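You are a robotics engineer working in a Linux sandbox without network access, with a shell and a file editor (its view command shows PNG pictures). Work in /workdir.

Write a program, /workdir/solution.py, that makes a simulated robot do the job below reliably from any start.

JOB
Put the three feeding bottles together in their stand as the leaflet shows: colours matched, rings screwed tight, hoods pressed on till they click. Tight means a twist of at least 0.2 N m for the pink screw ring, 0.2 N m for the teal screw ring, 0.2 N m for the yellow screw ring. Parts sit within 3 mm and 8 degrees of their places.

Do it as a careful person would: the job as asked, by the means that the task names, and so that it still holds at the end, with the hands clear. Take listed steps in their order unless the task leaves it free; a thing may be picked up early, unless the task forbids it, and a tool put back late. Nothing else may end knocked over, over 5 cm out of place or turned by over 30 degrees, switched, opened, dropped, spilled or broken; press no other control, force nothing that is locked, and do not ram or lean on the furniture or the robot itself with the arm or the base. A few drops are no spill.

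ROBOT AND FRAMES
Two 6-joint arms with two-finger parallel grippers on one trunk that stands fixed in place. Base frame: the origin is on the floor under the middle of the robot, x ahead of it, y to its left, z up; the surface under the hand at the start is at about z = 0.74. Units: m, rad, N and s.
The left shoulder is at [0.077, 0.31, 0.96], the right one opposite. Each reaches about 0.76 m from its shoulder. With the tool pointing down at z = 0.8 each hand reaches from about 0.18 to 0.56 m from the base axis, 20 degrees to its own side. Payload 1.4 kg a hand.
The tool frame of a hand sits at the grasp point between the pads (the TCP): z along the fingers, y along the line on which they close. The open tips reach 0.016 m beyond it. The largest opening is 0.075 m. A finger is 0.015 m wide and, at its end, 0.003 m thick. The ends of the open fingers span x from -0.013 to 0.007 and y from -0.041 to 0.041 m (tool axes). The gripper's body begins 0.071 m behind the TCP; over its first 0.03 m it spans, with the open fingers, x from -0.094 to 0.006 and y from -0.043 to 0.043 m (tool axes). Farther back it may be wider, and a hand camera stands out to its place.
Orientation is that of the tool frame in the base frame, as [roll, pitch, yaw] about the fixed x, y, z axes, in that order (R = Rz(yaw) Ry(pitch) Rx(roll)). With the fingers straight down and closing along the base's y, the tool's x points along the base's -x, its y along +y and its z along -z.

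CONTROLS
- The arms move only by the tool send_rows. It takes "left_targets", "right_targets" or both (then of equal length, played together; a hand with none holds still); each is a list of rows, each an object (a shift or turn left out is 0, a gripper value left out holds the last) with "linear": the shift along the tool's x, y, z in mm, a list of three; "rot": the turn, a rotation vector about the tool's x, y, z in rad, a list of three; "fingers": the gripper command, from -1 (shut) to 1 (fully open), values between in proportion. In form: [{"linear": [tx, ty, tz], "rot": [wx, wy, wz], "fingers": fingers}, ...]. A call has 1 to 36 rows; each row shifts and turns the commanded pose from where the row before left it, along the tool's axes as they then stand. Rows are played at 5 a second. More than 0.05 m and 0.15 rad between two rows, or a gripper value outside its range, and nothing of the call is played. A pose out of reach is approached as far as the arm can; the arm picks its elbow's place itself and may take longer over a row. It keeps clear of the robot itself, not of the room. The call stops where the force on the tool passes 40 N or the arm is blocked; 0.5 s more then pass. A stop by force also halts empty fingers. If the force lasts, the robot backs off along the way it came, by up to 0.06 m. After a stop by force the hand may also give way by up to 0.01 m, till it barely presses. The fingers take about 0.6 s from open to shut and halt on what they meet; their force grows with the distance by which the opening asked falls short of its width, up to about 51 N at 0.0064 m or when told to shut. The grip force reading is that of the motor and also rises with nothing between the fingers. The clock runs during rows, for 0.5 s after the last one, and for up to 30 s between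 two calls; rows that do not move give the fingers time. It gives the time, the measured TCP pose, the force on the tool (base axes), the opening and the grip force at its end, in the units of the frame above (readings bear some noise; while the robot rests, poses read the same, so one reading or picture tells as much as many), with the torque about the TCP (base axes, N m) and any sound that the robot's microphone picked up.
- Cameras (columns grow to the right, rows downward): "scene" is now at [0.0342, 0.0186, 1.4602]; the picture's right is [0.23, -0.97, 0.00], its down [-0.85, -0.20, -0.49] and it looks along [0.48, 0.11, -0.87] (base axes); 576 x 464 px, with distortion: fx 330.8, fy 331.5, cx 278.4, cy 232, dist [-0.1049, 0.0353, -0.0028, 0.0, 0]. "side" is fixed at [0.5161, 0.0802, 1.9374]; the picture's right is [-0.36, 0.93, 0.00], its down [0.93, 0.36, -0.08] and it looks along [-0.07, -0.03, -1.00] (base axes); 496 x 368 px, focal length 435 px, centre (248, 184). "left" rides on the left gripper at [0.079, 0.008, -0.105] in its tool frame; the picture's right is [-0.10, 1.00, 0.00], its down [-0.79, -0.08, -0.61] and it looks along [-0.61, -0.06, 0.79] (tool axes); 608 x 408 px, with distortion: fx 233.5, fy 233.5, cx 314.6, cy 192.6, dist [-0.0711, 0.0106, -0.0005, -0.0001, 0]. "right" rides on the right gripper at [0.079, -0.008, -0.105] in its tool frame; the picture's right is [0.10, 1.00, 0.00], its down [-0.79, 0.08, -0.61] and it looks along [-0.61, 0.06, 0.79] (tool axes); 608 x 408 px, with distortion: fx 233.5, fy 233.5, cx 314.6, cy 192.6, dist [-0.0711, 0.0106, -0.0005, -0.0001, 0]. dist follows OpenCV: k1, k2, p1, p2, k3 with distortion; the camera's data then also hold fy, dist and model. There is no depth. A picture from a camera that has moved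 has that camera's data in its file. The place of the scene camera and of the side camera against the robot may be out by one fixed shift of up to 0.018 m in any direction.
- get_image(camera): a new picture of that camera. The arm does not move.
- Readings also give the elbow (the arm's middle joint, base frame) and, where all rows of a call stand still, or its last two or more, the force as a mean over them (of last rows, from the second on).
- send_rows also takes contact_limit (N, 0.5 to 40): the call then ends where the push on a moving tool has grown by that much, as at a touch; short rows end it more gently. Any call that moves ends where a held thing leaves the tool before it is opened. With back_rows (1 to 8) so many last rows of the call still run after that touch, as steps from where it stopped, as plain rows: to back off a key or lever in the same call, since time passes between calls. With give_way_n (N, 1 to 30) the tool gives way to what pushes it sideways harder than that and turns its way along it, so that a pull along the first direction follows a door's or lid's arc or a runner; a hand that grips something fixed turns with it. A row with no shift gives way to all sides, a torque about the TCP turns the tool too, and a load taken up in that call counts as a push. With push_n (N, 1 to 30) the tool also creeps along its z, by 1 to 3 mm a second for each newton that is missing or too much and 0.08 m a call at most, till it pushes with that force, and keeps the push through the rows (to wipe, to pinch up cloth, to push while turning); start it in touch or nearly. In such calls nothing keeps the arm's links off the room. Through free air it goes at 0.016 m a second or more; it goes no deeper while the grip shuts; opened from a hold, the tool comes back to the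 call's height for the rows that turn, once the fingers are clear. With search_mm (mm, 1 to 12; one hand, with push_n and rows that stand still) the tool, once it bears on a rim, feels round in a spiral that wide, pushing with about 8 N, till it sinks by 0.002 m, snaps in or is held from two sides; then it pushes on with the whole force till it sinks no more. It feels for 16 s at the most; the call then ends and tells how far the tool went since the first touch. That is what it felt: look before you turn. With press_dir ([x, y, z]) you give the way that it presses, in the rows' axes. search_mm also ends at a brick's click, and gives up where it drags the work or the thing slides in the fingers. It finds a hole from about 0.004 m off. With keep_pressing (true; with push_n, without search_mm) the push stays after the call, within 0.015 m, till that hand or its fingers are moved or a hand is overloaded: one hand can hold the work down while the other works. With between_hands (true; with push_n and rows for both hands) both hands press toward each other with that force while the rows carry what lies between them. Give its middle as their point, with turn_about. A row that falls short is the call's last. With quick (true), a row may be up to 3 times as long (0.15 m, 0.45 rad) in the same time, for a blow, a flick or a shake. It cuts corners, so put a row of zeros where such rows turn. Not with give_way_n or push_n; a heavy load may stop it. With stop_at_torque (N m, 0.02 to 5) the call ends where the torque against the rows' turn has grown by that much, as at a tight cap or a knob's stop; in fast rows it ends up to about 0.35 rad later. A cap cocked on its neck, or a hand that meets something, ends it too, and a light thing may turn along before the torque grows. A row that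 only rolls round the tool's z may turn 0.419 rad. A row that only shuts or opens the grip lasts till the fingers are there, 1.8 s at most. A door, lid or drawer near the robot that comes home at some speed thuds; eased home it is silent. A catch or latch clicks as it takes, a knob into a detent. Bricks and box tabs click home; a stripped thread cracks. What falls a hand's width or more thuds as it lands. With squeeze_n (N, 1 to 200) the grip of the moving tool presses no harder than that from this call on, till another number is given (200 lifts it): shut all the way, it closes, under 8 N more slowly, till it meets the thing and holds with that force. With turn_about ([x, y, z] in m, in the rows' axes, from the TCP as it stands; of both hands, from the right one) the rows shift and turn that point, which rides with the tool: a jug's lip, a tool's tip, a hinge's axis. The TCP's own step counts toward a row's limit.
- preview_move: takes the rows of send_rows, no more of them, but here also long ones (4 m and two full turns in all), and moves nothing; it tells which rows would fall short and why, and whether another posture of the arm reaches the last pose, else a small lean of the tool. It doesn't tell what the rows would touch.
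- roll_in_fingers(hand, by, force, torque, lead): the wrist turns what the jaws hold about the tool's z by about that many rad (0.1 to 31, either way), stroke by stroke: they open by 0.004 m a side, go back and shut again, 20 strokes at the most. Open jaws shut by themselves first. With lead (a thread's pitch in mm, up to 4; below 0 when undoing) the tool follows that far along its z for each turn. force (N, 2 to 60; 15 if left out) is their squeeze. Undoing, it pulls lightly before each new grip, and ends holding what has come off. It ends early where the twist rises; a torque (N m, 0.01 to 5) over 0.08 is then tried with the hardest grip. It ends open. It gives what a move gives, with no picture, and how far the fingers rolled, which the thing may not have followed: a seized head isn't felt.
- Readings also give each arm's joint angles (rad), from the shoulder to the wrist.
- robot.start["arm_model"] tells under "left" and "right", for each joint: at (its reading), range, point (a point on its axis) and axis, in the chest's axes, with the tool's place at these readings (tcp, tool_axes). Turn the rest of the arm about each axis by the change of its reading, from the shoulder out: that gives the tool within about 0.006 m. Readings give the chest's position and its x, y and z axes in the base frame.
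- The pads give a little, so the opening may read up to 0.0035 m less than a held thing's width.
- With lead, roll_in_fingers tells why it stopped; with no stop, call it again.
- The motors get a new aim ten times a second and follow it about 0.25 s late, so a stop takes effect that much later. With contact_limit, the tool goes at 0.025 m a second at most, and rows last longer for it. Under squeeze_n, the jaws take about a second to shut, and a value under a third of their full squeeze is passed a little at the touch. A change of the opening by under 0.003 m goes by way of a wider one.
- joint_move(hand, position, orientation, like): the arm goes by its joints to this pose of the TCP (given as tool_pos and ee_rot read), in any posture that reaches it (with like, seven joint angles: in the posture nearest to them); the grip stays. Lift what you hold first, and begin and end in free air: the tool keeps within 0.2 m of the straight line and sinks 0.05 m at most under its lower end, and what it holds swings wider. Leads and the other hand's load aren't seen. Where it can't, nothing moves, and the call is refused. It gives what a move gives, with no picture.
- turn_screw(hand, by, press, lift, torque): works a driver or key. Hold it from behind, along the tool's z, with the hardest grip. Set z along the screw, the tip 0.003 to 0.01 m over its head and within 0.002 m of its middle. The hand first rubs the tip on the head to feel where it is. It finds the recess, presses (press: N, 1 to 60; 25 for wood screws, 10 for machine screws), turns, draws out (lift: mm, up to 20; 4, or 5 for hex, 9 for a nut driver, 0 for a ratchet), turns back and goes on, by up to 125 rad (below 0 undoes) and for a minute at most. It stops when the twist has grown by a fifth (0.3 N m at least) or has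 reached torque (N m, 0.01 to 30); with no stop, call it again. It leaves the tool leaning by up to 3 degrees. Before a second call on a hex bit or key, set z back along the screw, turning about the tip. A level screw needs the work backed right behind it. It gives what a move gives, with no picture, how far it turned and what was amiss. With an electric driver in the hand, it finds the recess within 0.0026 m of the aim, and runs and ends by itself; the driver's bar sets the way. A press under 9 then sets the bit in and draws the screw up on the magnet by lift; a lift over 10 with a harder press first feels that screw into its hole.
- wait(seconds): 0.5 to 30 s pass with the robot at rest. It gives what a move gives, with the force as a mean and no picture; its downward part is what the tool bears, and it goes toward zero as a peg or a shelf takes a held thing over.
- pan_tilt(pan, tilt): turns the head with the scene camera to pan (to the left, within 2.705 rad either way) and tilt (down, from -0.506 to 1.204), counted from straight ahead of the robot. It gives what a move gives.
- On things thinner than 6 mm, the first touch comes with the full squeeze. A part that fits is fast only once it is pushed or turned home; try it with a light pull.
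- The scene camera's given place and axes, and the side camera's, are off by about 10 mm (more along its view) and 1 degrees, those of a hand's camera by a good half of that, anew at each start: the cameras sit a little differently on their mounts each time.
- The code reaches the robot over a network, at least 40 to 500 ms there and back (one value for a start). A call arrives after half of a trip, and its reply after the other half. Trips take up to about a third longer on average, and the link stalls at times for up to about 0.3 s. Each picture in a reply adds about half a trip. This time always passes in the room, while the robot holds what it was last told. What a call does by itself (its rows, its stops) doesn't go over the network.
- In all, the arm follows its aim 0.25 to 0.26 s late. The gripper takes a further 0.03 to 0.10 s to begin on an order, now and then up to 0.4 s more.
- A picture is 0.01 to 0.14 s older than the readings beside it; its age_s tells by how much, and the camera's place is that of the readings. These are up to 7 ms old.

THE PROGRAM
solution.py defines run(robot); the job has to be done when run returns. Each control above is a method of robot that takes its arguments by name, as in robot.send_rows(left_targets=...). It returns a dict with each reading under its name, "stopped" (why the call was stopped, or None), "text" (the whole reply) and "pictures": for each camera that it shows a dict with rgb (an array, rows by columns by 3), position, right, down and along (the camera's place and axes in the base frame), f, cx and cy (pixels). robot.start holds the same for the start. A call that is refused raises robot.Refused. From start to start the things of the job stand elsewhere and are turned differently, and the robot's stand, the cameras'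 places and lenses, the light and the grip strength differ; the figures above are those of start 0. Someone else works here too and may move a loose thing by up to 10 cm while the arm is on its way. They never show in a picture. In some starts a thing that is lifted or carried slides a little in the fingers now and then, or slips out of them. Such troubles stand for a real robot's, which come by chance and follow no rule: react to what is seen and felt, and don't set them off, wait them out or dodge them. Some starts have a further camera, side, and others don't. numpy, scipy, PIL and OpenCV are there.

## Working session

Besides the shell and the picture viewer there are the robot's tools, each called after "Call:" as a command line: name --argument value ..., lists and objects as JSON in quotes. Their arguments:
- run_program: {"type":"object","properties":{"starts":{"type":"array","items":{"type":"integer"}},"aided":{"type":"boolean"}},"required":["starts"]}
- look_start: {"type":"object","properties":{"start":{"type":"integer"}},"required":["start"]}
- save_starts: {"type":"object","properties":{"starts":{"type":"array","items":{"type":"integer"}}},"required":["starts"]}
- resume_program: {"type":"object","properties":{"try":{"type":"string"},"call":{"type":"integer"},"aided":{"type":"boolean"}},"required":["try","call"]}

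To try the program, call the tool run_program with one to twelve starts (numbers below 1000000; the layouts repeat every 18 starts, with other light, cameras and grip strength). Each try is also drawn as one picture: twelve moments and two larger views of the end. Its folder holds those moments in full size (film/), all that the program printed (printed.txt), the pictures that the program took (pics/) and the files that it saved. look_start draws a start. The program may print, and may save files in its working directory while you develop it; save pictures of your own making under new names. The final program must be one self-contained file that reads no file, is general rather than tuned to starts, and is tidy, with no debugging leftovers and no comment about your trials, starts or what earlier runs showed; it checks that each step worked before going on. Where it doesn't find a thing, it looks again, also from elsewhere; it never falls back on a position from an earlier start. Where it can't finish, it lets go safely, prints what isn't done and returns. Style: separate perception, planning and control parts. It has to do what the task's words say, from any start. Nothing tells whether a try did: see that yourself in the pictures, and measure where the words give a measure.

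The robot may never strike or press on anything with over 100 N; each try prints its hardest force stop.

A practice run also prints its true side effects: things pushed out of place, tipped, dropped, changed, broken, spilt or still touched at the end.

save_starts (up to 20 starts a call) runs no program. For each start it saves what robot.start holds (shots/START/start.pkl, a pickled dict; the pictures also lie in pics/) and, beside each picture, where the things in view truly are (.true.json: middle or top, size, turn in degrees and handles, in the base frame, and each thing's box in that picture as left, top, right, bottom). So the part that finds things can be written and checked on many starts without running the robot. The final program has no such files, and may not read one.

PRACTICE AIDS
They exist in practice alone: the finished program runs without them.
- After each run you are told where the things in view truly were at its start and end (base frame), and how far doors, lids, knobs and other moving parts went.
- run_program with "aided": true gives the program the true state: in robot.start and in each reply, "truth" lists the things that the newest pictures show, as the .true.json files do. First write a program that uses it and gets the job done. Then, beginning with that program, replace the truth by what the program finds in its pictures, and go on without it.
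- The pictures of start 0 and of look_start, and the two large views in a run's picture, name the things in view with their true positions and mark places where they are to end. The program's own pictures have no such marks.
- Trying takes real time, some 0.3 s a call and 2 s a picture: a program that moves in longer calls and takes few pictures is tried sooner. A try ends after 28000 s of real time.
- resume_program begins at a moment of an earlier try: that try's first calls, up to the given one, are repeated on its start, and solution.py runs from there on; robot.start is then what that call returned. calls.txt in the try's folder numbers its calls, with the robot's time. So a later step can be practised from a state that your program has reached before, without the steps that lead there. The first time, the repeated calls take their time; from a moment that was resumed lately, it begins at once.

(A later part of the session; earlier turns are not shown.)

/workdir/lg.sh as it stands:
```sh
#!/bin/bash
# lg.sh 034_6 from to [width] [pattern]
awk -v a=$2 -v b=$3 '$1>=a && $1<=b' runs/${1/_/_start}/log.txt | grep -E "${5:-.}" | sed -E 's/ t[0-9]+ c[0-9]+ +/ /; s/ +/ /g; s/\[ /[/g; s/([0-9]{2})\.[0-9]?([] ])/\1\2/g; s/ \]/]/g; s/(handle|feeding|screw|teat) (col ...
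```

```bash
cd /workdir; cat src/e_job.py
```

```text
# ======================================================================================
# The job
# ======================================================================================

# how hard a bottle is pressed down, in N: while all of it is turned, along the free thread, and at the thread's end
LIGHT_PRESS, EASY_PRESS, FIRM_PRESS = 1, 16, 27
# where a part is lowered, try after try: toward the shoulder, since a hand that meets a rim slides outward, and across
ASIDES = np.array([(0.3, 0, 0), (0.9, 0, 0), (0.4, 0.7, 0), (0.4, -0.7, 0), (-0.5, 0, 0), (1.4, 0, 0)])
TASKS = STEPS + ("handles",)


class Job:
    TRIES = 8

    def __init__(self, robot):
        self.world = World()
        self.link = Link(robot, self.world)
        self.planner = Planner(self.world)
        self.arms = {hand: Arm(self.link, hand) for hand in HANDS}
        self.bottles = {part.colour: part for part in self.world.parts if part.kind == "bottle"}
        self.done = set()
        self.turned = dict.fromkeys(COLOURS, 0.0)
        self.hemmed_in = set()
        self.catches = Counter()

    # ---- moving

    def go(self, arm, joints):
        other = self.arms[HANDS[arm.hand == "left"]]
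        if joints is not PARKED[arm.hand]:
            self.park(other)
        if not np.isfinite(joints).all():
            raise Trouble(f"out of the {arm.hand} arm's reach")
        arm.travel(self.planner.path(arm.hand, joints, arm.gap, arm.load))

    def park(self, arm):
        if norm(arm.tool.joints - PARKED[arm.hand]) > 0.2:
            self.go(arm, PARKED[arm.hand])

    # ---- looking

    def look(self, camera, review=()):
        """Take a picture and bring the world up to date; gives the things seen."""
        picture = self.link.picture(camera)
        return self.world.track(picture) | self.world.discover(picture, review)

    def look_at(self, arm, thing, near=None, used=()):
        points = carry(thing.pose, thing.shape.points)
        points = points[points[:, 2] > points[:, 2].max() - 0.05]
        subject = [thing] + self.world.parts_at(thing.pose) * (thing.kind != "collar")
        self.go(arm, self.planner.view(arm.hand, points[:: len(points) // 15], arm.gap, arm.load, near, subject,
                                       0.17 + 0.03 * len(used), used))

    def inspect(self, arm, thing, near=None):
        """Look at a thing from close by, and from elsewhere if it is not seen; tells whether it was."""
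        used = []
        for _ in range(3):
            self.look_at(arm, thing, near, used)
            before = thing.pose
            if thing in self.look(arm.hand, [thing]):
                if norm(thing.position - before[:3, 3]) < 0.012:
                    return True
            used.append(self.world.cameras[arm.hand].position)
        return False

    def study(self, part):
        """Look at a fallen part from three sides, to tell which way up it lies."""
        arm, used, views = self.nearer_arm(part), [], []
        for _ in range(3):
            self.look_at(arm, part, used=used)
            picture = self.link.picture(arm.hand)
            self.world.track(picture, leave_out=[part])
            self.world.discover(picture, [part])
            views.append(Sighting(picture, self.world.backdrop(picture, [part], part), inv(picture.camera.pose)))
            used.append(picture.camera.position)
        self.world.find_rest(part, views)

    def overview(self):
        """Look at the whole table with the head's camera."""
        for arm in self.arms.values():
            self.park(arm)
        return self.look("scene")

    def sweep(self, arm, spots, until=lambda: False):
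        """Look down at spots of the table from high up."""
        for spot in spots:
            if until():
                break
            points = spot + revolve([(0.05, 0.03), (0.11, 0.03)], np.arange(8) * np.pi / 4)
            try:
                self.go(arm, self.planner.view(arm.hand, points, arm.gap, subject=self.world.things, distance=0.33))
            except Trouble as trouble:
                print(f"Looking round: {trouble}")
            self.look(arm.hand, [part for part in self.world.parts if part.kind in ("straw", "collar")])

    def tour(self, until=lambda: False):
        """Look at every region of the table with the hands' cameras."""
        table, half = self.world.table
        for hand, side in (("right", -1), ("left", 1)):
            spots = np.array([(-0.7, 0.05), (-0.2, 0.05), (-0.1, 0.4), (-0.1, 0.7), (-0.65, 0.75), (-0.65, 0.45)])
            self.sweep(self.arms[hand], carry(table, np.c_[spots * half * (1, side), np.zeros(len(spots))]), until)

    def survey(self):
        """Raise the arms out of the way, learn how the cameras sit, and find everything."""
        world = self.world
        for arm in self.arms.values():
            arm.synchronise()
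            arm.travel(densify(np.array([arm.tool.joints, PARKED[arm.hand]]), 0.025))
        self.link.call("pan_tilt", pan=0.2, tilt=1.0)
        scene = self.link.picture("scene")
        world.find_table(scene)
        world.find_leaflet(scene)
        world.discover(scene)
        for arm, opening in product(self.arms.values(), (0.038, 0.056, 0.075)):
            arm.open(opening)
            world.measure(self.link.picture(arm.hand), world.grippers[arm.hand])
        self.tour()
        world.find_table(scene)
        world.find_leaflet(scene)
        self.tour(lambda: all(thing.times_seen > 1 for thing in world.things if thing is not world.leaflet))

    def find(self, things):
        """Look everywhere for things that are lost."""
        def all_found():
            return not any(thing.lost for thing in things)

        for thing in things:
            thing.may_have_fallen |= thing.lost
        self.overview()
        self.tour(all_found)

    # ---- taking and setting down

    def nearer_arm(self, thing):
        return self.arms[min(HANDS, key=lambda hand: norm(thing.position - ARM_BASE[hand]))]

    def holder(self, part):
        return next((arm for arm in self.arms.values() if arm.load is part), None)

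    def route(self, part, colour):
        when = "early" if part in self.hemmed_in else "now"
        return Route(self.planner, part, self.world.seat(part.kind, colour), when)

    def pick(self, part, colour):
        """Take a part with whichever hand serves best; gives that arm."""
        if part.may_have_fallen and part.kind in STAGES and not self.world.parts_at(part.pose):
            self.study(part)
        pick = self.route(part, colour).best_pick()
        for _ in range(3):
            arm = self.arms.get(pick.hand) or self.nearer_arm(part)
            part.loosen(part.spread((2, 2, 0), (0, 0, 2)))
            if not self.inspect(arm, part, None if pick.hand is None else part.pose @ pick.grasp):
                part.misses += 2
                raise Trouble(f"the {part} is not where it was")
            pick = self.route(part, colour).best_pick(arm.hand)
            if pick.hand == arm.hand:
                break
        else:
            raise Trouble(f"no way to take the {part}")
        arm.open(pick.site.opening * MM)
        before, target = part.pose, part.pose @ pick.grasp
        part.tried_grasps.append(target)
        over_top = np.clip(carry(before, part.shape.points)[:, 2].max() - target[2, 3] + 0.022, 0.025, 0.055)
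        hovers = arm.tool.solve(backed_off(target, np.linspace(over_top, 0.025, 5)[:, None]))
        self.go(arm, hovers[np.argmax(np.isfinite(posture_cost(hovers - arm.tool.offset)))])
        self.look(arm.hand)
        if norm(part.position - before[:3, 3]) > 5 * MM or part.refuted and len(part.tried_grasps) < 4:
            raise Trouble(f"the {part} has moved")
        self.close_on(arm, part, pick)
        arm.back_off(ENTRIES[part.kind].clear if self.world.parts_at(before) else 0.03)
        self.look(arm.hand)
        return arm

    def close_on(self, arm, part, pick):
        target, site = part.pose @ pick.grasp, pick.site
        arm.settle(backed_off(target, 0.016), site.contact, tries=2)
        arm.settle(target, site.contact, tries=3)
        arm.grip(SQUEEZE[part.kind] * site.firmness)
        spread = (0.7, 0.4, 0.7), 3 if part.kind in ("collar", "straw") or tilt_of(part.pose) > 45 * DEG else 0.7
        if abs(arm.gap / MM + 1 - site.width) > max(5, 0.2 * site.width):
            hard_to_get = part.kind == "straw" and (arm.stretched or site.cost > 2)
            if not (hard_to_get and 3 * MM < arm.gap < 44 * MM):
                arm.open(site.opening * MM)
                arm.back_off(0.04)
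                part.loosen(part.spread((6, 6, 1), (1, 1, 12)))
                part.may_have_fallen, part.sightings = True, []
                raise Trouble(f"the fingers did not close well on the {part}")
            site, spread = site.makeshift(arm.gap), (3, 12)
        part.place(arm.tool, site.squared(part.kind, inv(arm.tool.pose) @ part.pose), *spread, site.contact)
        arm.load, arm.site = part, site

    def hover(self, arm, goal, height):
        """Carry the load to a height over its goal, and look at how it lies in the fingers."""
        self.go(arm, arm.tool.solve(shift(height * Z) @ goal @ inv(arm.load.local)))
        self.look(arm.hand)

    @staticmethod
    def carrying(arm, goal, height=0.0):
        """The tool pose that holds the load at a height over a goal."""
        return shift(height * Z) @ goal @ inv(arm.load.local)

    def let_go(self, arm):
        arm.load.tried_grasps = []
        arm.open(arm.site.opening * MM)
        arm.back_off(0.03, speed=6 * MM)

    def set_down(self, arm, goal):
        """Put the load on the table, which it meets early if it has slid down in the fingers."""
        part = arm.load
        self.hover(arm, goal, 0.03)
        with suppress(HeldOff):
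            arm.settle(self.carrying(arm, goal, 6 * MM), tries=2)
        arm.glide(self.carrying(arm, goal, -1 * MM), speed=2 * MM, learn=False)
        part.place(None, shift((part.position - goal[:3, 3]) * (1, 1, 0)) @ goal, (4, 4, 1), 4)
        self.let_go(arm)

    # ---- putting parts on

    def is_down(self, arm, goal):
        part = arm.load
        return part.position[2] - goal[2, 3] < ENTRIES[part.kind].good or part.kind == "hood" and self.link.heard_click

    def lower(self, arm, goal):
        """Lower the load straight into its seat; where it catches on a rim, lift it and try a little to each side."""
        part, entry = arm.load, ENTRIES[arm.load.kind]
        foot = carry(part.local, part.shape.points[:, 2].min() * Z)[0]
        inward = np.arctan2(*(ARM_BASE[arm.hand] - goal[:3, 3])[1::-1])
        for attempt, aside in enumerate(carry(spin(Z, inward), entry.aside * ASIDES)):
            if attempt:
                arm.glide(shift(8 * MM * Z) @ arm.tool.pose,
                          self.carrying(arm, shift(aside) @ goal, entry.touch + 6 * MM), learn=False)
            arm.settle(self.carrying(arm, shift(aside) @ goal, entry.touch), foot)
            arm.glide(self.carrying(arm, shift(aside) @ goal, entry.aim), speed=2.5 * MM, learn=False)
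            if self.is_down(arm, goal):
                return

    def slip_over(self, arm, goal):
        """Hook one side of a collar over the neck, draw it in against the neck, then level and lower it."""
        entry, underside = ENTRIES["collar"], 20 * MM * Z

        def hooked(side, degrees, aside, height):
            tipped = about(underside, spin(X, -side * degrees * DEG))
            return self.carrying(arm, goal @ shift(side * aside * MM * Y) @ tipped, entry.touch + height * MM)

        ways = np.array([[hooked(side, tip, 4, 9), hooked(side, tip, 4, 0),
                          hooked(side, tip, -2, 0), hooked(side, 0, -1, -5)]
                         for tip in (14, 8) for side in (-1, 1)])
        terrain = Terrain(self.world, self.world.parts_at(goal))
        costs = self.planner.costs(terrain, arm.hand, ways[:, 1], arm.gap, lift=0.017) + (0, 0, 8, 8)
        first, *rest = ways[np.argmin(costs)]
        arm.settle(first, arm.site.contact)
        arm.glide(*rest, self.carrying(arm, goal, entry.aim), speed=2.5 * MM, learn=False)

    def put_on(self, arm, colour, goal):
        """Take the load into its seat, and feel by its height whether it got there."""
        part, entry = arm.load, ENTRIES[arm.load.kind]
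        turn = inv(self.world.seat(part.kind, colour)) @ goal
        self.hover(arm, goal, entry.clear)
        moved, goal = goal[:3, 3], self.world.seat(part.kind, colour) @ turn
        if norm(goal[:3, 3] - moved) > 8 * MM:
            raise Trouble("the stand has moved")
        self.link.heard_click = False
        (self.slip_over if part.kind == "collar" else self.lower)(arm, goal)
        if not self.is_down(arm, goal):
            arm.glide(self.carrying(arm, goal, entry.clear), learn=False)
            self.doubt_stand(colour)
            self.catches[part] += 1
            if self.catches[part] % 2 == 0:
                arm.site = arm.site.makeshift(arm.gap)
            raise Trouble(f"the {part} did not go down into its seat")
        if part.kind == "hood":
            self.press_home(arm, goal)
            goal = shift((SEATS["hood"] - HOOD_ON_RING) * Z) @ goal
        self.attach(part, colour, goal)
        self.let_go(arm)

    def attach(self, part, colour, pose):
        """Take it that a part sits in its place, and moves with its bottle from now on."""
        parent = self.world.stand if part.kind == "bottle" else self.bottles[colour]
        part.place(parent, inv(parent.pose) @ pose, 0.6, (0.3, 0.3, 6))
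        part.may_have_fallen = False
        self.doubt_stand(colour)

    def doubt_stand(self, colour):
        """Work on a bottle may shift it in its well, and the stand on the table."""
        stand, bottle = self.world.stand, self.bottles[colour]
        stand.loosen(stand.spread((0.7, 0.7, 0), (0, 0, 0.3)))
        if bottle.parent is stand:
            bottle.loosen(bottle.spread((0.6, 0.6, 0), 0))

    def press_home(self, arm, goal):
        """Press a hood down, harder and harder, till it clicks or the push is far more than a click takes."""
        pose, force = self.carrying(arm, goal, -3 * MM), 0
        for wanted in np.minimum((7, 10, 14, 19), press_limit(arm.tool.joints[None])[0]):
            arm.push([pose] * 4, np.linspace(force, wanted, 4)[:, None] * PRESS, goal[:3, 3])
            force = wanted
            if self.link.heard_click:
                break
        arm.push([pose] * 4, np.linspace(force, 1, 4)[:, None] * PRESS, goal[:3, 3])

    def check_seated(self, arm, part, colour):
        """Look whether a part sits straight and fully down; if it does not, its step is to be done again."""
        used, askew = [], []
        while len(used) < 3 and len(askew) < 2:
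            self.look_at(arm, part, arm.tool.pose, used)
            picture = self.link.picture(arm.hand)
            self.world.track(picture, leave_out=[part])
            seen, pose = self.world.seen_askew(picture, part)
            if seen and pose is None:
                return
            askew += [pose] if seen else []
            used.append(picture.camera.position)
        if askew:
            part.place(None, askew[-1], 2.5, 5)
            part.may_have_fallen = part.kind == "straw"
        else:
            seat = part.parent, part.local
            part.lose()
            self.find([part])
            if not part.known:
                part.place(*seat, 0.6, (0.3, 0.3, 6))
                return
        raise Trouble(f"the {part} is not in its seat")

    # ---- screwing

    def grip_to_turn(self, part, angle, press):
        """Grip a ring or hood where it can best be turned; gives the arm, its pose and the stroke."""
        stand = self.world.stand.pose
        along_stand = (stand @ spin(Z, np.array([-30, 0, 30, 150, 180, 210]) * DEG))[:, :3, 0]
        sides = along_stand if press == FIRM_PRESS else [np.zeros(3)]

        def worth(stroke):
            way = norm(self.arms[stroke.hand].tool.position - part.position)
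            return stroke.merit - 0.3 * (way + stroke.side @ stand[:3, 1])

        strokes = [self.planner.stroke(hand, part, abs(angle), press, side) for hand in HANDS for side in sides]
        stroke = max(strokes, key=worth)
        if stroke.start is None:
            raise Trouble(f"no way to turn the {part}")
        arm, site = self.arms[stroke.hand], SITES[part.kind][0]
        start = spin(Z, -stroke.angle * (angle < 0)) @ stroke.start
        arm.open(STROKE_OPENING)
        self.go(arm, arm.tool.solve(shift(part.position + 0.03 * Z) @ start))
        self.look(arm.hand)
        pose = shift(part.position) @ start
        arm.settle(pose, site.contact)
        arm.grip(200)
        if abs(arm.gap / MM + 1 - site.width) > 3:
            arm.open(STROKE_OPENING)
            raise Trouble(f"the fingers did not close well on the {part}")
        return arm, pose, stroke

    def turn_gripped(self, part, pose, stroke, sense, pitch, wedge):
        """Press, turn and ease off again; gives the angle turned and why the robot stopped, if it did.

        The bottle is loose in its well. It is pressed down to keep it from turning along; for
        the hard end of the thread it is also leant, so that it wedges against the wall of the well.
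        """
        arm, centre = self.arms[stroke.hand], part.position
        leaning, wrench = stroke.side.any(), holding(stroke.side, stroke.press, wedge)

        def held(turn, lean):
            sunk = pitch * turn / (2 * np.pi)
            return wedging(centre, stroke.side, lean) @ shift(-sunk * Z) @ about(centre, spin(Z, -turn)) @ pose

        shares = np.linspace(0, 1, 6)
        phases = [(lean, 3 * lean * PRESS) for lean in shares if leaning]
        phases += [(1, wrench * share) for share in shares[1:]]
        stopped = arm.push([held(0, lean) for lean, _ in phases], [push for _, push in phases], centre)
        if not stopped:
            turns = np.linspace(0, sense * stroke.angle, 2 + int(stroke.angle / (3 if leaning else 7) / DEG))
            stopped = arm.push([held(turn, 1) for turn in turns], [wrench] * len(turns), centre, stop_at_torque=TIGHT)
        turned = sense * (wrap(-sense * yaw_of(arm.tool.pose @ inv(held(0, 1))) - 2.5) + 2.5)
        arm.push([held(turned, lean) for lean, _ in phases[::-1]] + [held(turned, 0)],
                 [push * (not stopped) for _, push in phases[::-1]] + [0 * PRESS], centre)
        return turned, stopped or ""

    def twist(self, part, angle, press, wedge=0.0):
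        """One stroke of up to an angle, clockwise if positive; gives the angle turned and whether it grew tight."""
        arm, pose, stroke = self.grip_to_turn(part, angle, press)
        try:
            turned, stopped = self.turn_gripped(part, pose, stroke, np.sign(angle),
                                                THREAD_PITCH * (press != LIGHT_PRESS), wedge)
            if "fell short" in stopped:
                part.tried_grasps.append(arm.tool.pose)
        except Trouble:
            arm.synchronise()
            raise
        finally:
            arm.open(STROKE_OPENING)
            arm.back_off(0.022, speed=6 * MM)
            self.doubt_stand(part.colour)
        return turned, "torque" in stopped

    def handle_turn(self, colour, doubt):
        """Look how far a bottle's handles stand turned, anticlockwise, from the line of the stand."""
        collar = self.world.part("collar", colour)
        arm = min(self.arms.values(), key=lambda arm: norm(arm.tool.position - collar.position))
        collar.loosen(collar.spread(0, (0, 0, doubt)))
        used = []
        for _ in range(4):
            if used:
                self.look_at(arm, collar, arm.tool.pose, used[1:])
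            picture = self.link.picture(arm.hand)
            self.world.track(picture, leave_out=[collar])
            if self.world.find_turn(picture, collar):
                break
            used.append(picture.camera.position)
        return wrap(yaw_of(collar.pose) - yaw_of(self.world.stand.pose), np.pi)

    def screw(self, ring):
        """Turn a ring down its thread until the twist is high, or until it takes the held-down bottle along."""
        colour, handles, hard_strokes = ring.colour, self.handle_turn(ring.colour, 2), 0
        for _ in range(30):
            left = THREAD_TURN - self.turned[colour]
            firm = left < 50 * DEG or hard_strokes > 0
            angle = np.clip(left + 8 * DEG, 18 * DEG, 60 * DEG) if firm else left - 35 * DEG
            turned, tight = self.twist(ring, angle, FIRM_PRESS if firm else EASY_PRESS, 0.38 + 0.1 * hard_strokes)
            before, handles = handles, self.handle_turn(colour, 10)
            along = wrap(before - handles - 45 * DEG, np.pi) + 45 * DEG
            self.turned[colour] += turned - along
            sunk = THREAD_PITCH * min(self.turned[colour], THREAD_TURN) / (2 * np.pi)
            ring.place(ring.parent, shift((RING_ON_THREAD - sunk) * Z), 0.3, 0)
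            hard_strokes = (hard_strokes + 1) * (tight or along > 4 * DEG + 0.05 * turned)
            if hard_strokes and self.turned[colour] > THREAD_TURN - (0, 2, 5, 60, 200)[hard_strokes - 1] * DEG:
                return
            if hard_strokes > 4:
                break
        raise Trouble(f"the {ring} does not get tight")

    def make_click(self, hood):
        """Press a hood that has not clicked yet with the stronger arm, and ease it on with a slight turn."""
        for press in (14, 19, 24):
            if not self.link.heard_click:
                self.twist(hood, 4 * DEG, press)
        if not self.link.heard_click:
            raise Trouble(f"the {hood} does not click")

    def align_handles(self, grip, tolerance):
        """Turn a whole bottle, by its tight ring or its hood, until the handles are in line."""
        for _ in range(5):
            off = self.handle_turn(grip.colour, 5)
            if abs(off) < tolerance:
                return
            self.twist(grip, off, LIGHT_PRESS)
        raise Trouble(f"the {grip.colour} handles are not in line")

    # ---- the steps

    def assemble(self, part, colour):
        """Do one step on one bottle, from whatever state it is in."""
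        seat = self.world.seat(part.kind, colour)
        fell_in = part.may_have_fallen and norm(part.position - seat[:3, 3]) < 5 * MM and tilt_of(part.pose) < 8 * DEG
        if fell_in and part.kind != "hood" and not self.holder(part):
            self.attach(part, colour, shift(seat[:3, 3]) @ spin(Z, yaw_of(part.pose)))
            self.check_seated(self.nearer_arm(part), part, colour)
        for _ in range(4):
            if part.rides_on(self.world.stand):
                break
            arm = self.holder(part) or self.pick(part, colour)
            goal, final = self.route(part, colour).best_goal(arm.hand, arm.site)
            if final:
                self.aim(arm, colour, goal)
                goal, final = self.route(part, colour).best_goal(arm.hand, arm.site)
            if final:
                self.put_on(arm, colour, goal)
                if not (part.kind == "hood" and self.link.heard_click):
                    self.check_seated(arm, part, colour)
            else:
                self.set_down(arm, goal)
        if not part.rides_on(self.world.stand):
            raise Trouble(f"the {part} is still on the table")
        if part.kind == "ring":
            self.screw(part)
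            self.align_handles(part, 3.5 * DEG)
        if part.kind == "hood":
            self.make_click(part)

    def aim(self, arm, colour, goal):
        """Look at the seat past the load, from close to where the arm will work."""
        bottle, stand, used = self.bottles[colour], self.world.stand, []
        near = self.carrying(arm, goal, ENTRIES[arm.load.kind].clear)
        for _ in range(3):
            before = self.world.well(colour)[:3, 3]
            heights = [-0.039] if arm.load is bottle else [0.065, 0.045, 0]
            points = before + revolve([(0.03, height) for height in heights], np.arange(10) * np.pi / 5)
            subject, distance = self.world.parts_at(shift(before)), 0.17 + 0.03 * len(used)
            self.go(arm, self.planner.view(arm.hand, points, arm.gap, arm.load, near, subject, distance, used))
            seen = self.look(arm.hand) & {stand, *self.world.parts_at(self.world.well(colour))}
            if seen and norm(self.world.well(colour)[:3, 3] - before) < 0.012:
                return
            used.append(self.world.cameras[arm.hand].position)
        stand.misses += 2
        raise Trouble("the stand is not where it was")

    def next_task(self, kind, colours, tries):
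        """The part and the bottle to go on with; like parts are shared out so that they travel least."""
        for colour in colours:
            for part in self.world.parts_at(self.world.well(colour)):
                if part.kind == kind:
                    return part, colour
        parts = [part for part in self.world.parts
                 if part.kind == kind and part.known and not part.rides_on(self.world.stand)]
        held = [part for part in parts if part.parent is not None]
        pairs = [(part, colour) for part in held or parts for colour in colours
                 if part.colour == colour or part.colour not in COLOURS]
        if not pairs:
            raise Trouble(f"no {kind} is to be seen")
        if held or len(pairs) == 1:
            return min(pairs, key=lambda pair: norm(pair[0].position - self.world.well(pair[1])[:3, 3]))
        costs = {pair: min(self.route(*pair).best_pick().cost, 99) for pair in pairs}
        count = min(len(parts), len(colours))
        plans = [list(zip(some, order))
                 for some in permutations(parts, count) for order in permutations(colours, count)]
        plan = min(plans, key=lambda plan: sum(costs.get(pair, 999) for pair in plan))
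        return min(plan, key=lambda pair: costs.get(pair, 999) + 10 * tries[kind, pair[1]])

    def put_aside(self, arm):
        """Set the load down wherever that is easiest."""
        self.set_down(arm, self.planner.nearest_rest(arm.hand, arm.load, arm.site.opening * MM))

    def bring_forward(self, part):
        """Move a part to a handier place if the standing bottles would later bar the way to it."""
        colour = part.colour if part.colour in COLOURS else "teal"
        later = Route(self.planner, part, self.world.seat(part.kind, colour), "later").best_pick().cost
        self.hemmed_in = {part}
        for _ in range(4 * (later > 25 and self.route(part, colour).best_pick().cost < later - 12)):
            try:
                arm = self.holder(part) or self.pick(part, colour)
                self.set_down(arm, self.route(part, colour).best_goal(arm.hand, arm.site)[0])
                break
            except Trouble as trouble:
                print(f"Bringing the {part} forward: {trouble}")
        self.hemmed_in = set()

    def prepare(self, kind, colours):
        """Free the hands of other parts, and find what a step needs."""
        for arm in self.arms.values():
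            if arm.load and (arm.load.kind != kind or arm.load.colour in set(COLOURS) - set(colours)):
                self.put_aside(arm)
        kinds = ["stand"] if any(arm.load for arm in self.arms.values()) else ["stand", kind]
        needed = [thing for thing in self.world.things if thing.kind in kinds and thing.parent is None]
        if any(thing.misses > 1 or not thing.known for thing in needed):
            self.find(needed)

    def work(self):
        """Go on with the earliest step that is not done, until none is left or its bottle is given up."""
        self.survey()
        for part in self.world.parts:
            if part.known and part.kind != "bottle":
                self.bring_forward(part)
        tries = Counter()
        while todo := [(kind, colour) for kind in TASKS for colour in COLOURS
                       if (kind, colour) not in self.done and max(tries[task, colour] for task in TASKS) < self.TRIES]:
            kind, colour = todo[0]
            colours = [other for step, other in todo if step == kind]
            try:
                self.prepare(kind, colours)
                if kind == "handles":
                    self.align_handles(self.world.part("hood", colour), 5 * DEG)
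                else:
                    part, colour = self.next_task(kind, colours, tries)
                    self.assemble(part, colour)
                self.done.add((kind, colour))
                note = f", {self.turned[colour] / DEG:.0f} degrees down its thread" if kind == "ring" else ""
                print(f"The {kind} of the {colour} bottle: done{note}")
            except Trouble as trouble:
                print(f"The {kind} of the {colour} bottle: {trouble}")
                tries[kind, colour] += 1

    def finish(self):
        """Put down whatever is still held, take the hands away, and say what is left undone."""
        for arm in self.arms.values():
            try:
                if arm.load:
                    self.put_aside(arm)
                arm.open(WIDEST)
                self.park(arm)
            except Trouble as trouble:
                print(f"The {arm.hand} arm stays where it is: {trouble}")
        left = [f"{kind} of the {colour} bottle" for kind in TASKS for colour in COLOURS
                if (kind, colour) not in self.done]
        print("Not done: " + ", ".join(left) if left else "All three bottles are put together.")


def run(robot):
    job = Job(robot)
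    try:
        job.work()
    except Trouble as trouble:
        print(trouble)
    finally:
        job.finish()
```

```bash
cd /workdir; ./lg.sh 054_137 0 560 190 "MOVED|PRINT|CRASH|FIND|seat " | cut -c1-190 | head -90
```

```text
63 seat True 0.82 bottle [456 308 807] y32 t0 true [450 309 808] y73 t0
63 PRINT The bottle of the yellow bottle: done
87 seat True 0.80 bottle [478 185 807] y-27 t0 true [473 186 808] y-38 t0
87 PRINT The bottle of the teal bottle: done
107 seat True 0.87 bottle [500 63 807] y-49 t0 true [496 64 808] y132 t0
107 PRINT The bottle of the pink bottle: done
124 MOVED collar [474 187 830] t1 [474 186 825] t0 let_go open set_fingers
127 seat True 0.94 collar [479 185 824] y104 t0 true [474 186 825] y-75 t0
127 PRINT The collar of the teal bottle: done
147 MOVED collar [496 64 831] t1 [496 63 825] t0 let_go open set_fingers
150 seat True 0.93 collar [501 62 824] y-79 t0 true [496 63 825] y101 t0
150 PRINT The collar of the pink bottle: done
161 MOVED collar [683 469 767] t0 [678 469 767] t11 close_on settle glide
163 MOVED collar [678 469 767] t11 [680 465 766] t14 close_on grip set_fingers
177 MOVED bottle [451 309 808] t1 [455 306 810] t5 let_go open set_fingers
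177 MOVED collar [455 308 833] t1 [456 306 827] t5 let_go open set_fingers
178 MOVED bottle [455 306 810] t5 [451 309 808] t0 let_go back_off glide
178 MOVED collar [456 306 827] t5 [451 309 825] t0 let_go back_off glide
180 seat True 0.70 collar [457 308 825] y100 t0 true [451 309 825] y101 t0
180 PRINT The collar of the yellow bottle: done
200 MOVED vent straw [496 64 854] t2 [497 63 841] t0 let_go open set_fingers
203 seat True 0.60 straw [501 62 840] y54 t0 true [497 63 841] y55 t0
203 PRINT The straw of the pink bottle: done
227 MOVED vent straw [450 307 853] t0 [451 309 841] t0 let_go open set_fingers
230 seat False 0.43 straw [457 309 840] y137 t0 true [451 309 841] y154 t0
232 seat False 0.46 straw [457 309 840] y137 t0 true [451 309 841] y154 t0
234 seat False 0.51 straw [457 309 840] y137 t0 true [451 309 841] y154 t0
234 FIND ['blue straw']
261 PRINT The straw of the yellow bottle: the blue straw is not in its seat check_seated
297 MOVED vent straw [366 125 754] t78 [369 127 753] t76 close_on grip set_fingers
305 MOVED bottle [474 186 808] t0 [471 186 809] t3 lower settle glide
305 MOVED collar [474 186 825] t0 [470 186 826] t3 lower settle glide
308 MOVED bottle [471 186 809] t3 [474 186 808] t0 let_go open set_fingers
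308 MOVED collar [470 186 826] t3 [474 186 825] t0 let_go open set_fingers
308 MOVED vent straw [456 185 856] t1 [474 186 841] t0 let_go open set_fingers
311 seat True 0.10 ASKEW [475 188 840] t0 straw [462 183 840] y77 t0 true [474 186 841] y55 t0
313 seat True 0.53 ASKEW [471 185 843] t4 straw [462 183 840] y77 t0 true [474 186 841] y55 t0
313 PRINT The straw of the teal bottle: the blue straw is not in its seat check_seated
334 PRINT The straw of the teal bottle: the stand is not where it was aim
334 FIND ['white stand']
345 MOVED bottle [474 186 808] t0 [469 183 810] t7 lower settle glide
345 MOVED collar [474 186 825] t0 [467 181 827] t7 lower settle glide
345 MOVED vent straw [459 181 925] t1 [460 185 907] t25 lower settle glide
353 MOVED bottle [469 183 810] t7 [474 186 808] t0 let_go open set_fingers
353 MOVED collar [467 181 827] t7 [474 187 825] t0 let_go open set_fingers
353 MOVED vent straw [460 184 854] t6 [467 183 845] t11 let_go open set_fingers
356 seat True 0.09 ASKEW [469 182 844] t10 straw [461 183 840] y69 t0 true [467 183 845] y41 t11
358 seat True 0.06 ASKEW [468 182 845] t9 straw [461 183 840] y69 t0 true [467 183 845] y41 t11
358 PRINT The straw of the teal bottle: the blue straw is not in its seat check_seated
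379 MOVED bottle [451 309 808] t0 [446 308 810] t6 lower settle glide
379 MOVED collar [451 309 825] t0 [444 308 827] t6 lower settle glide
382 PRINT The straw of the yellow bottle: the left hand is held off its aim put_on lower settle
383 MOVED bottle [446 308 810] t6 [452 314 810] t6 aim go travel
383 MOVED collar [444 308 827] t6 [453 316 827] t6 aim go travel
385 MOVED bottle [452 314 810] t6 [451 309 808] t0 hover go travel
385 MOVED collar [453 316 827] t6 [452 310 825] t0 hover go travel
387 MOVED white bottle stand [478 187 754] t0 [457 191 754] t0 lower settle glide
387 MOVED bottle [497 63 808] t0 [488 70 808] t0 lower settle glide
387 MOVED collar [496 63 825] t0 [487 69 825] t0 lower settle glide
387 MOVED vent straw [497 63 841] t0 [487 70 841] t0 lower settle glide
387 MOVED bottle [474 186 808] t0 [453 190 808] t0 lower settle glide
387 MOVED collar [474 187 825] t0 [453 190 825] t0 lower settle glide
387 MOVED vent straw [467 183 845] t11 [446 186 845] t11 lower settle glide
387 MOVED bottle [451 309 808] t0 [414 312 811] t6 lower settle glide
387 MOVED collar [452 310 825] t0 [411 313 828] t6 lower settle glide
387 MOVED vent straw [440 306 927] t7 [422 311 894] t52 lower settle glide
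388 MOVED vent straw [422 311 894] t52 [420 312 883] t48 lower settle glide
389 MOVED vent straw [420 312 883] t48 [415 312 879] t36 lower settle glide
392 MOVED vent straw [415 312 879] t36 [421 313 880] t35 lower settle glide
393 MOVED bottle [414 312 811] t6 [414 311 809] t1 put_on lower glide
393 MOVED collar [411 313 828] t6 [413 311 826] t1 put_on lower glide
393 MOVED vent straw [421 313 880] t35 [422 313 862] t34 put_on lower glide
394 MOVED vent straw [422 313 862] t34 [421 314 844] t10 let_go open set_fingers
397 seat True 0.00 ASKEW [436 308 849] t36 straw [450 306 840] y-5 t0 true [421 314 844] y165 t10
399 seat False 0.00 straw [450 306 840] y-5 t0 true [421 314 844] y165 t10
401 seat True 0.00 ASKEW [436 314 835] t19 straw [450 306 840] y-4 t0 true [421 314 844] y165 t10
401 PRINT The straw of the yellow bottle: the blue straw is not in its seat check_seated
401 FIND ['blue straw']
418 MOVED bottle [453 190 808] t0 [449 195 888] t1 pick back_off glide
418 MOVED collar [453 190 825] t0 [449 195 905] t1 pick back_off glide
420 MOVED bottle [449 195 888] t1 [328 139 809] t15 aim go travel
420 MOVED collar [449 195 905] t1 [332 137 826] t15 aim go travel
422 MOVED bottle [328 139 809] t15 [472 271 892] t12 aim go travel
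422 MOVED collar [332 137 826] t15 [472 268 909] t12 aim go travel
424 MOVED bottle [472 271 892] t12 [390 89 889] t13 aim go travel
424 MOVED collar [472 268 909] t12 [390 94 906] t13 aim go travel
425 PRINT The straw of the teal bottle: the stand is not where it was aim
425 FIND ['white stand']
426 MOVED bottle [390 89 889] t13 [312 455 1164] t35 park go travel
426 MOVED collar [390 94 906] t13 [303 449 1178] t35 park go travel
```

```bash
cd /workdir; ./lg.sh 054_137 180 312 220 | grep -E "stand|seat|FIND|PRINT|NEW|straw" | cut -c1-220 | head -120
```

```text
180 seat True 0.70 collar [457 308 825] y100 t0 true [451 309 825] y101 t0
180 PRINT The collar of the yellow bottle: done
180 TASK straw [345 -73 760] y-13 t83 true [342 -75 761] y-13 t83 -> pink MB 322
185 pick left straw [345 -73 761] y-13 t83 true [342 -75 761] y-13 t83 site 0 cost 0.5 tilt 8 incl 6 [-61 70 -44 64 7. 41]
189 glide [-0.9 -1.2 -3.2] F [-0.3 0.8 -0.3] straw [340 -74 787] y-13 t83 true [337 -75 788] y-14 t82 gap 0.0409
198 settle 4 [0.1 -0.2 1.5] F [-0.1 0.3 0.3] straw [500 62 871] y54 t0 true [496 64 874] y55 t2
199 glide [-0.1 0. -1.2] F [-0.1 0.7 1.1] straw [499 63 853] y55 t0 true [496 64 854] y55 t2 gap 0.0409
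200 MOVED vent straw [496 64 854] t2 [497 63 841] t0 let_go open set_fingers
201 put done straw [501 62 840] y55 t0 true [497 63 841] y55 t0
203 seat True 0.60 straw [501 62 840] y54 t0 true [497 63 841] y55 t0
203 PRINT The straw of the pink bottle: done
203 TASK straw [474 -365 753] y174 t77 true [474 -365 753] y179 t76 -> yellow MB 331
209 pick right straw [475 -365 753] y174 t77 true [474 -365 753] y179 t76 site 0 cost 1.0 tilt 6 incl 0 [-2. 44 4. 42 7. -87]
216 glide [1. -0. -0.2] F [2.2 -0.1 -0.3] straw [476 -365 783] y174 t77 true [476 -365 783] y179 t76 gap 0.0404
225 settle 4 [-0.2 -0.3 -0.5] F [-0.8 -1.6 0.9] straw [456 306 870] y137 t0 true [450 308 872] y153 t1
226 glide [-0.8 -0.3 -1.8] F [-1.3 -2.2 1.3] straw [456 306 852] y137 t1 true [450 307 853] y153 t0 gap 0.0404
227 MOVED vent straw [450 307 853] t0 [451 309 841] t0 let_go open set_fingers
228 put done straw [457 308 840] y137 t0 true [451 309 841] y154 t0
230 seat False 0.43 straw [457 309 840] y137 t0 true [451 309 841] y154 t0
232 seat False 0.46 straw [457 309 840] y137 t0 true [451 309 841] y154 t0
234 seat False 0.51 straw [457 309 840] y137 t0 true [451 309 841] y154 t0
234 FIND ['blue straw']
240 found straw [576 653 755] y-32 t77 true [451 309 841] y154 t0
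248 look right 7 d [-0. -0.2 0.] bad blue_straw(1.0 0.00 0.0 0)
248 found straw [498 211 781] y152 t78 true [451 309 841] y154 t0
253 found straw [914 -203 754] y42 t78 true [556 -140 755] y-103 t73
261 PRINT The straw of the yellow bottle: the blue straw is not in its seat check_seated
261 TASK straw [558 -140 755] y-98 t73 true [556 -140 755] y-103 t73 -> teal MB 331
264 look right 3 d [0.3 -0.7 0.6] bad blue_straw(1.0 0.00 0.0 0)
267 pick right straw [558 -141 755] y-98 t73 true [556 -140 755] y-103 t73 site 4 cost 15 tilt 10 incl 7 [14 70 -45 56 4. 26]
278 glide [-1.3 0.7 -3.] F [0.8 0. -1.3] straw [556 -143 782] y-98 t73 true [553 -143 782] y-103 t74 gap 0.0061
285 settle 3 [-0.9 -1.7 -2.9] F [-2.4 -4.1 0.1] straw [369 125 757] y1 t77 true [365 125 758] y-2 t78
286 glide [-0.5 -1.3 0.5] F [0.9 1.7 1.] straw [370 125 753] y1 t77 true [366 125 754] y-2 t78 gap 0.0061
288 relay done straw [370 125 754] y1 t78 true [367 126 753] y-3 t76
293 pick left straw [371 126 754] y2 t77 true [367 126 753] y-3 t76 site 0 cost -0.7 tilt 11 incl 0 [-41 50 -1. 50 8. 48]
297 MOVED vent straw [366 125 754] t78 [369 127 753] t76 close_on grip set_fingers
298 glide [1. -1. -0.1] F [0.5 0.6 -0.6] straw [373 125 783] y2 t77 true [370 125 783] y-3 t76 gap 0.0402
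301 look left 6 d [-1. -1.3 -1.8] bad teal_collar(0.9 0.15 0.7 3) pink_collar(0.9 0.01 0.5 0) blue_straw(0.6 0.17 0.3 0) HELD [26 0.2 19] [-52 -0.4 -23]
306 settle 3 [0.2 0.1 0.3] F [0.2 0.3 1.1] straw [460 183 870] y77 t0 true [456 185 873] y56 t1
307 glide [0.4 0. 0.1] F [0.5 0. 0.4] straw [461 183 854] y77 t0 true [456 185 856] y56 t1 gap 0.0402
308 MOVED vent straw [456 185 856] t1 [474 186 841] t0 let_go open set_fingers
309 put done straw [462 183 840] y77 t0 true [474 186 841] y55 t0
311 look left 0 d [0. 0. 0.] bad blue_straw(0.7 0.08 0.2 2)
311 seat True 0.10 ASKEW [475 188 840] t0 straw [462 183 840] y77 t0 true [474 186 841] y55 t0
```

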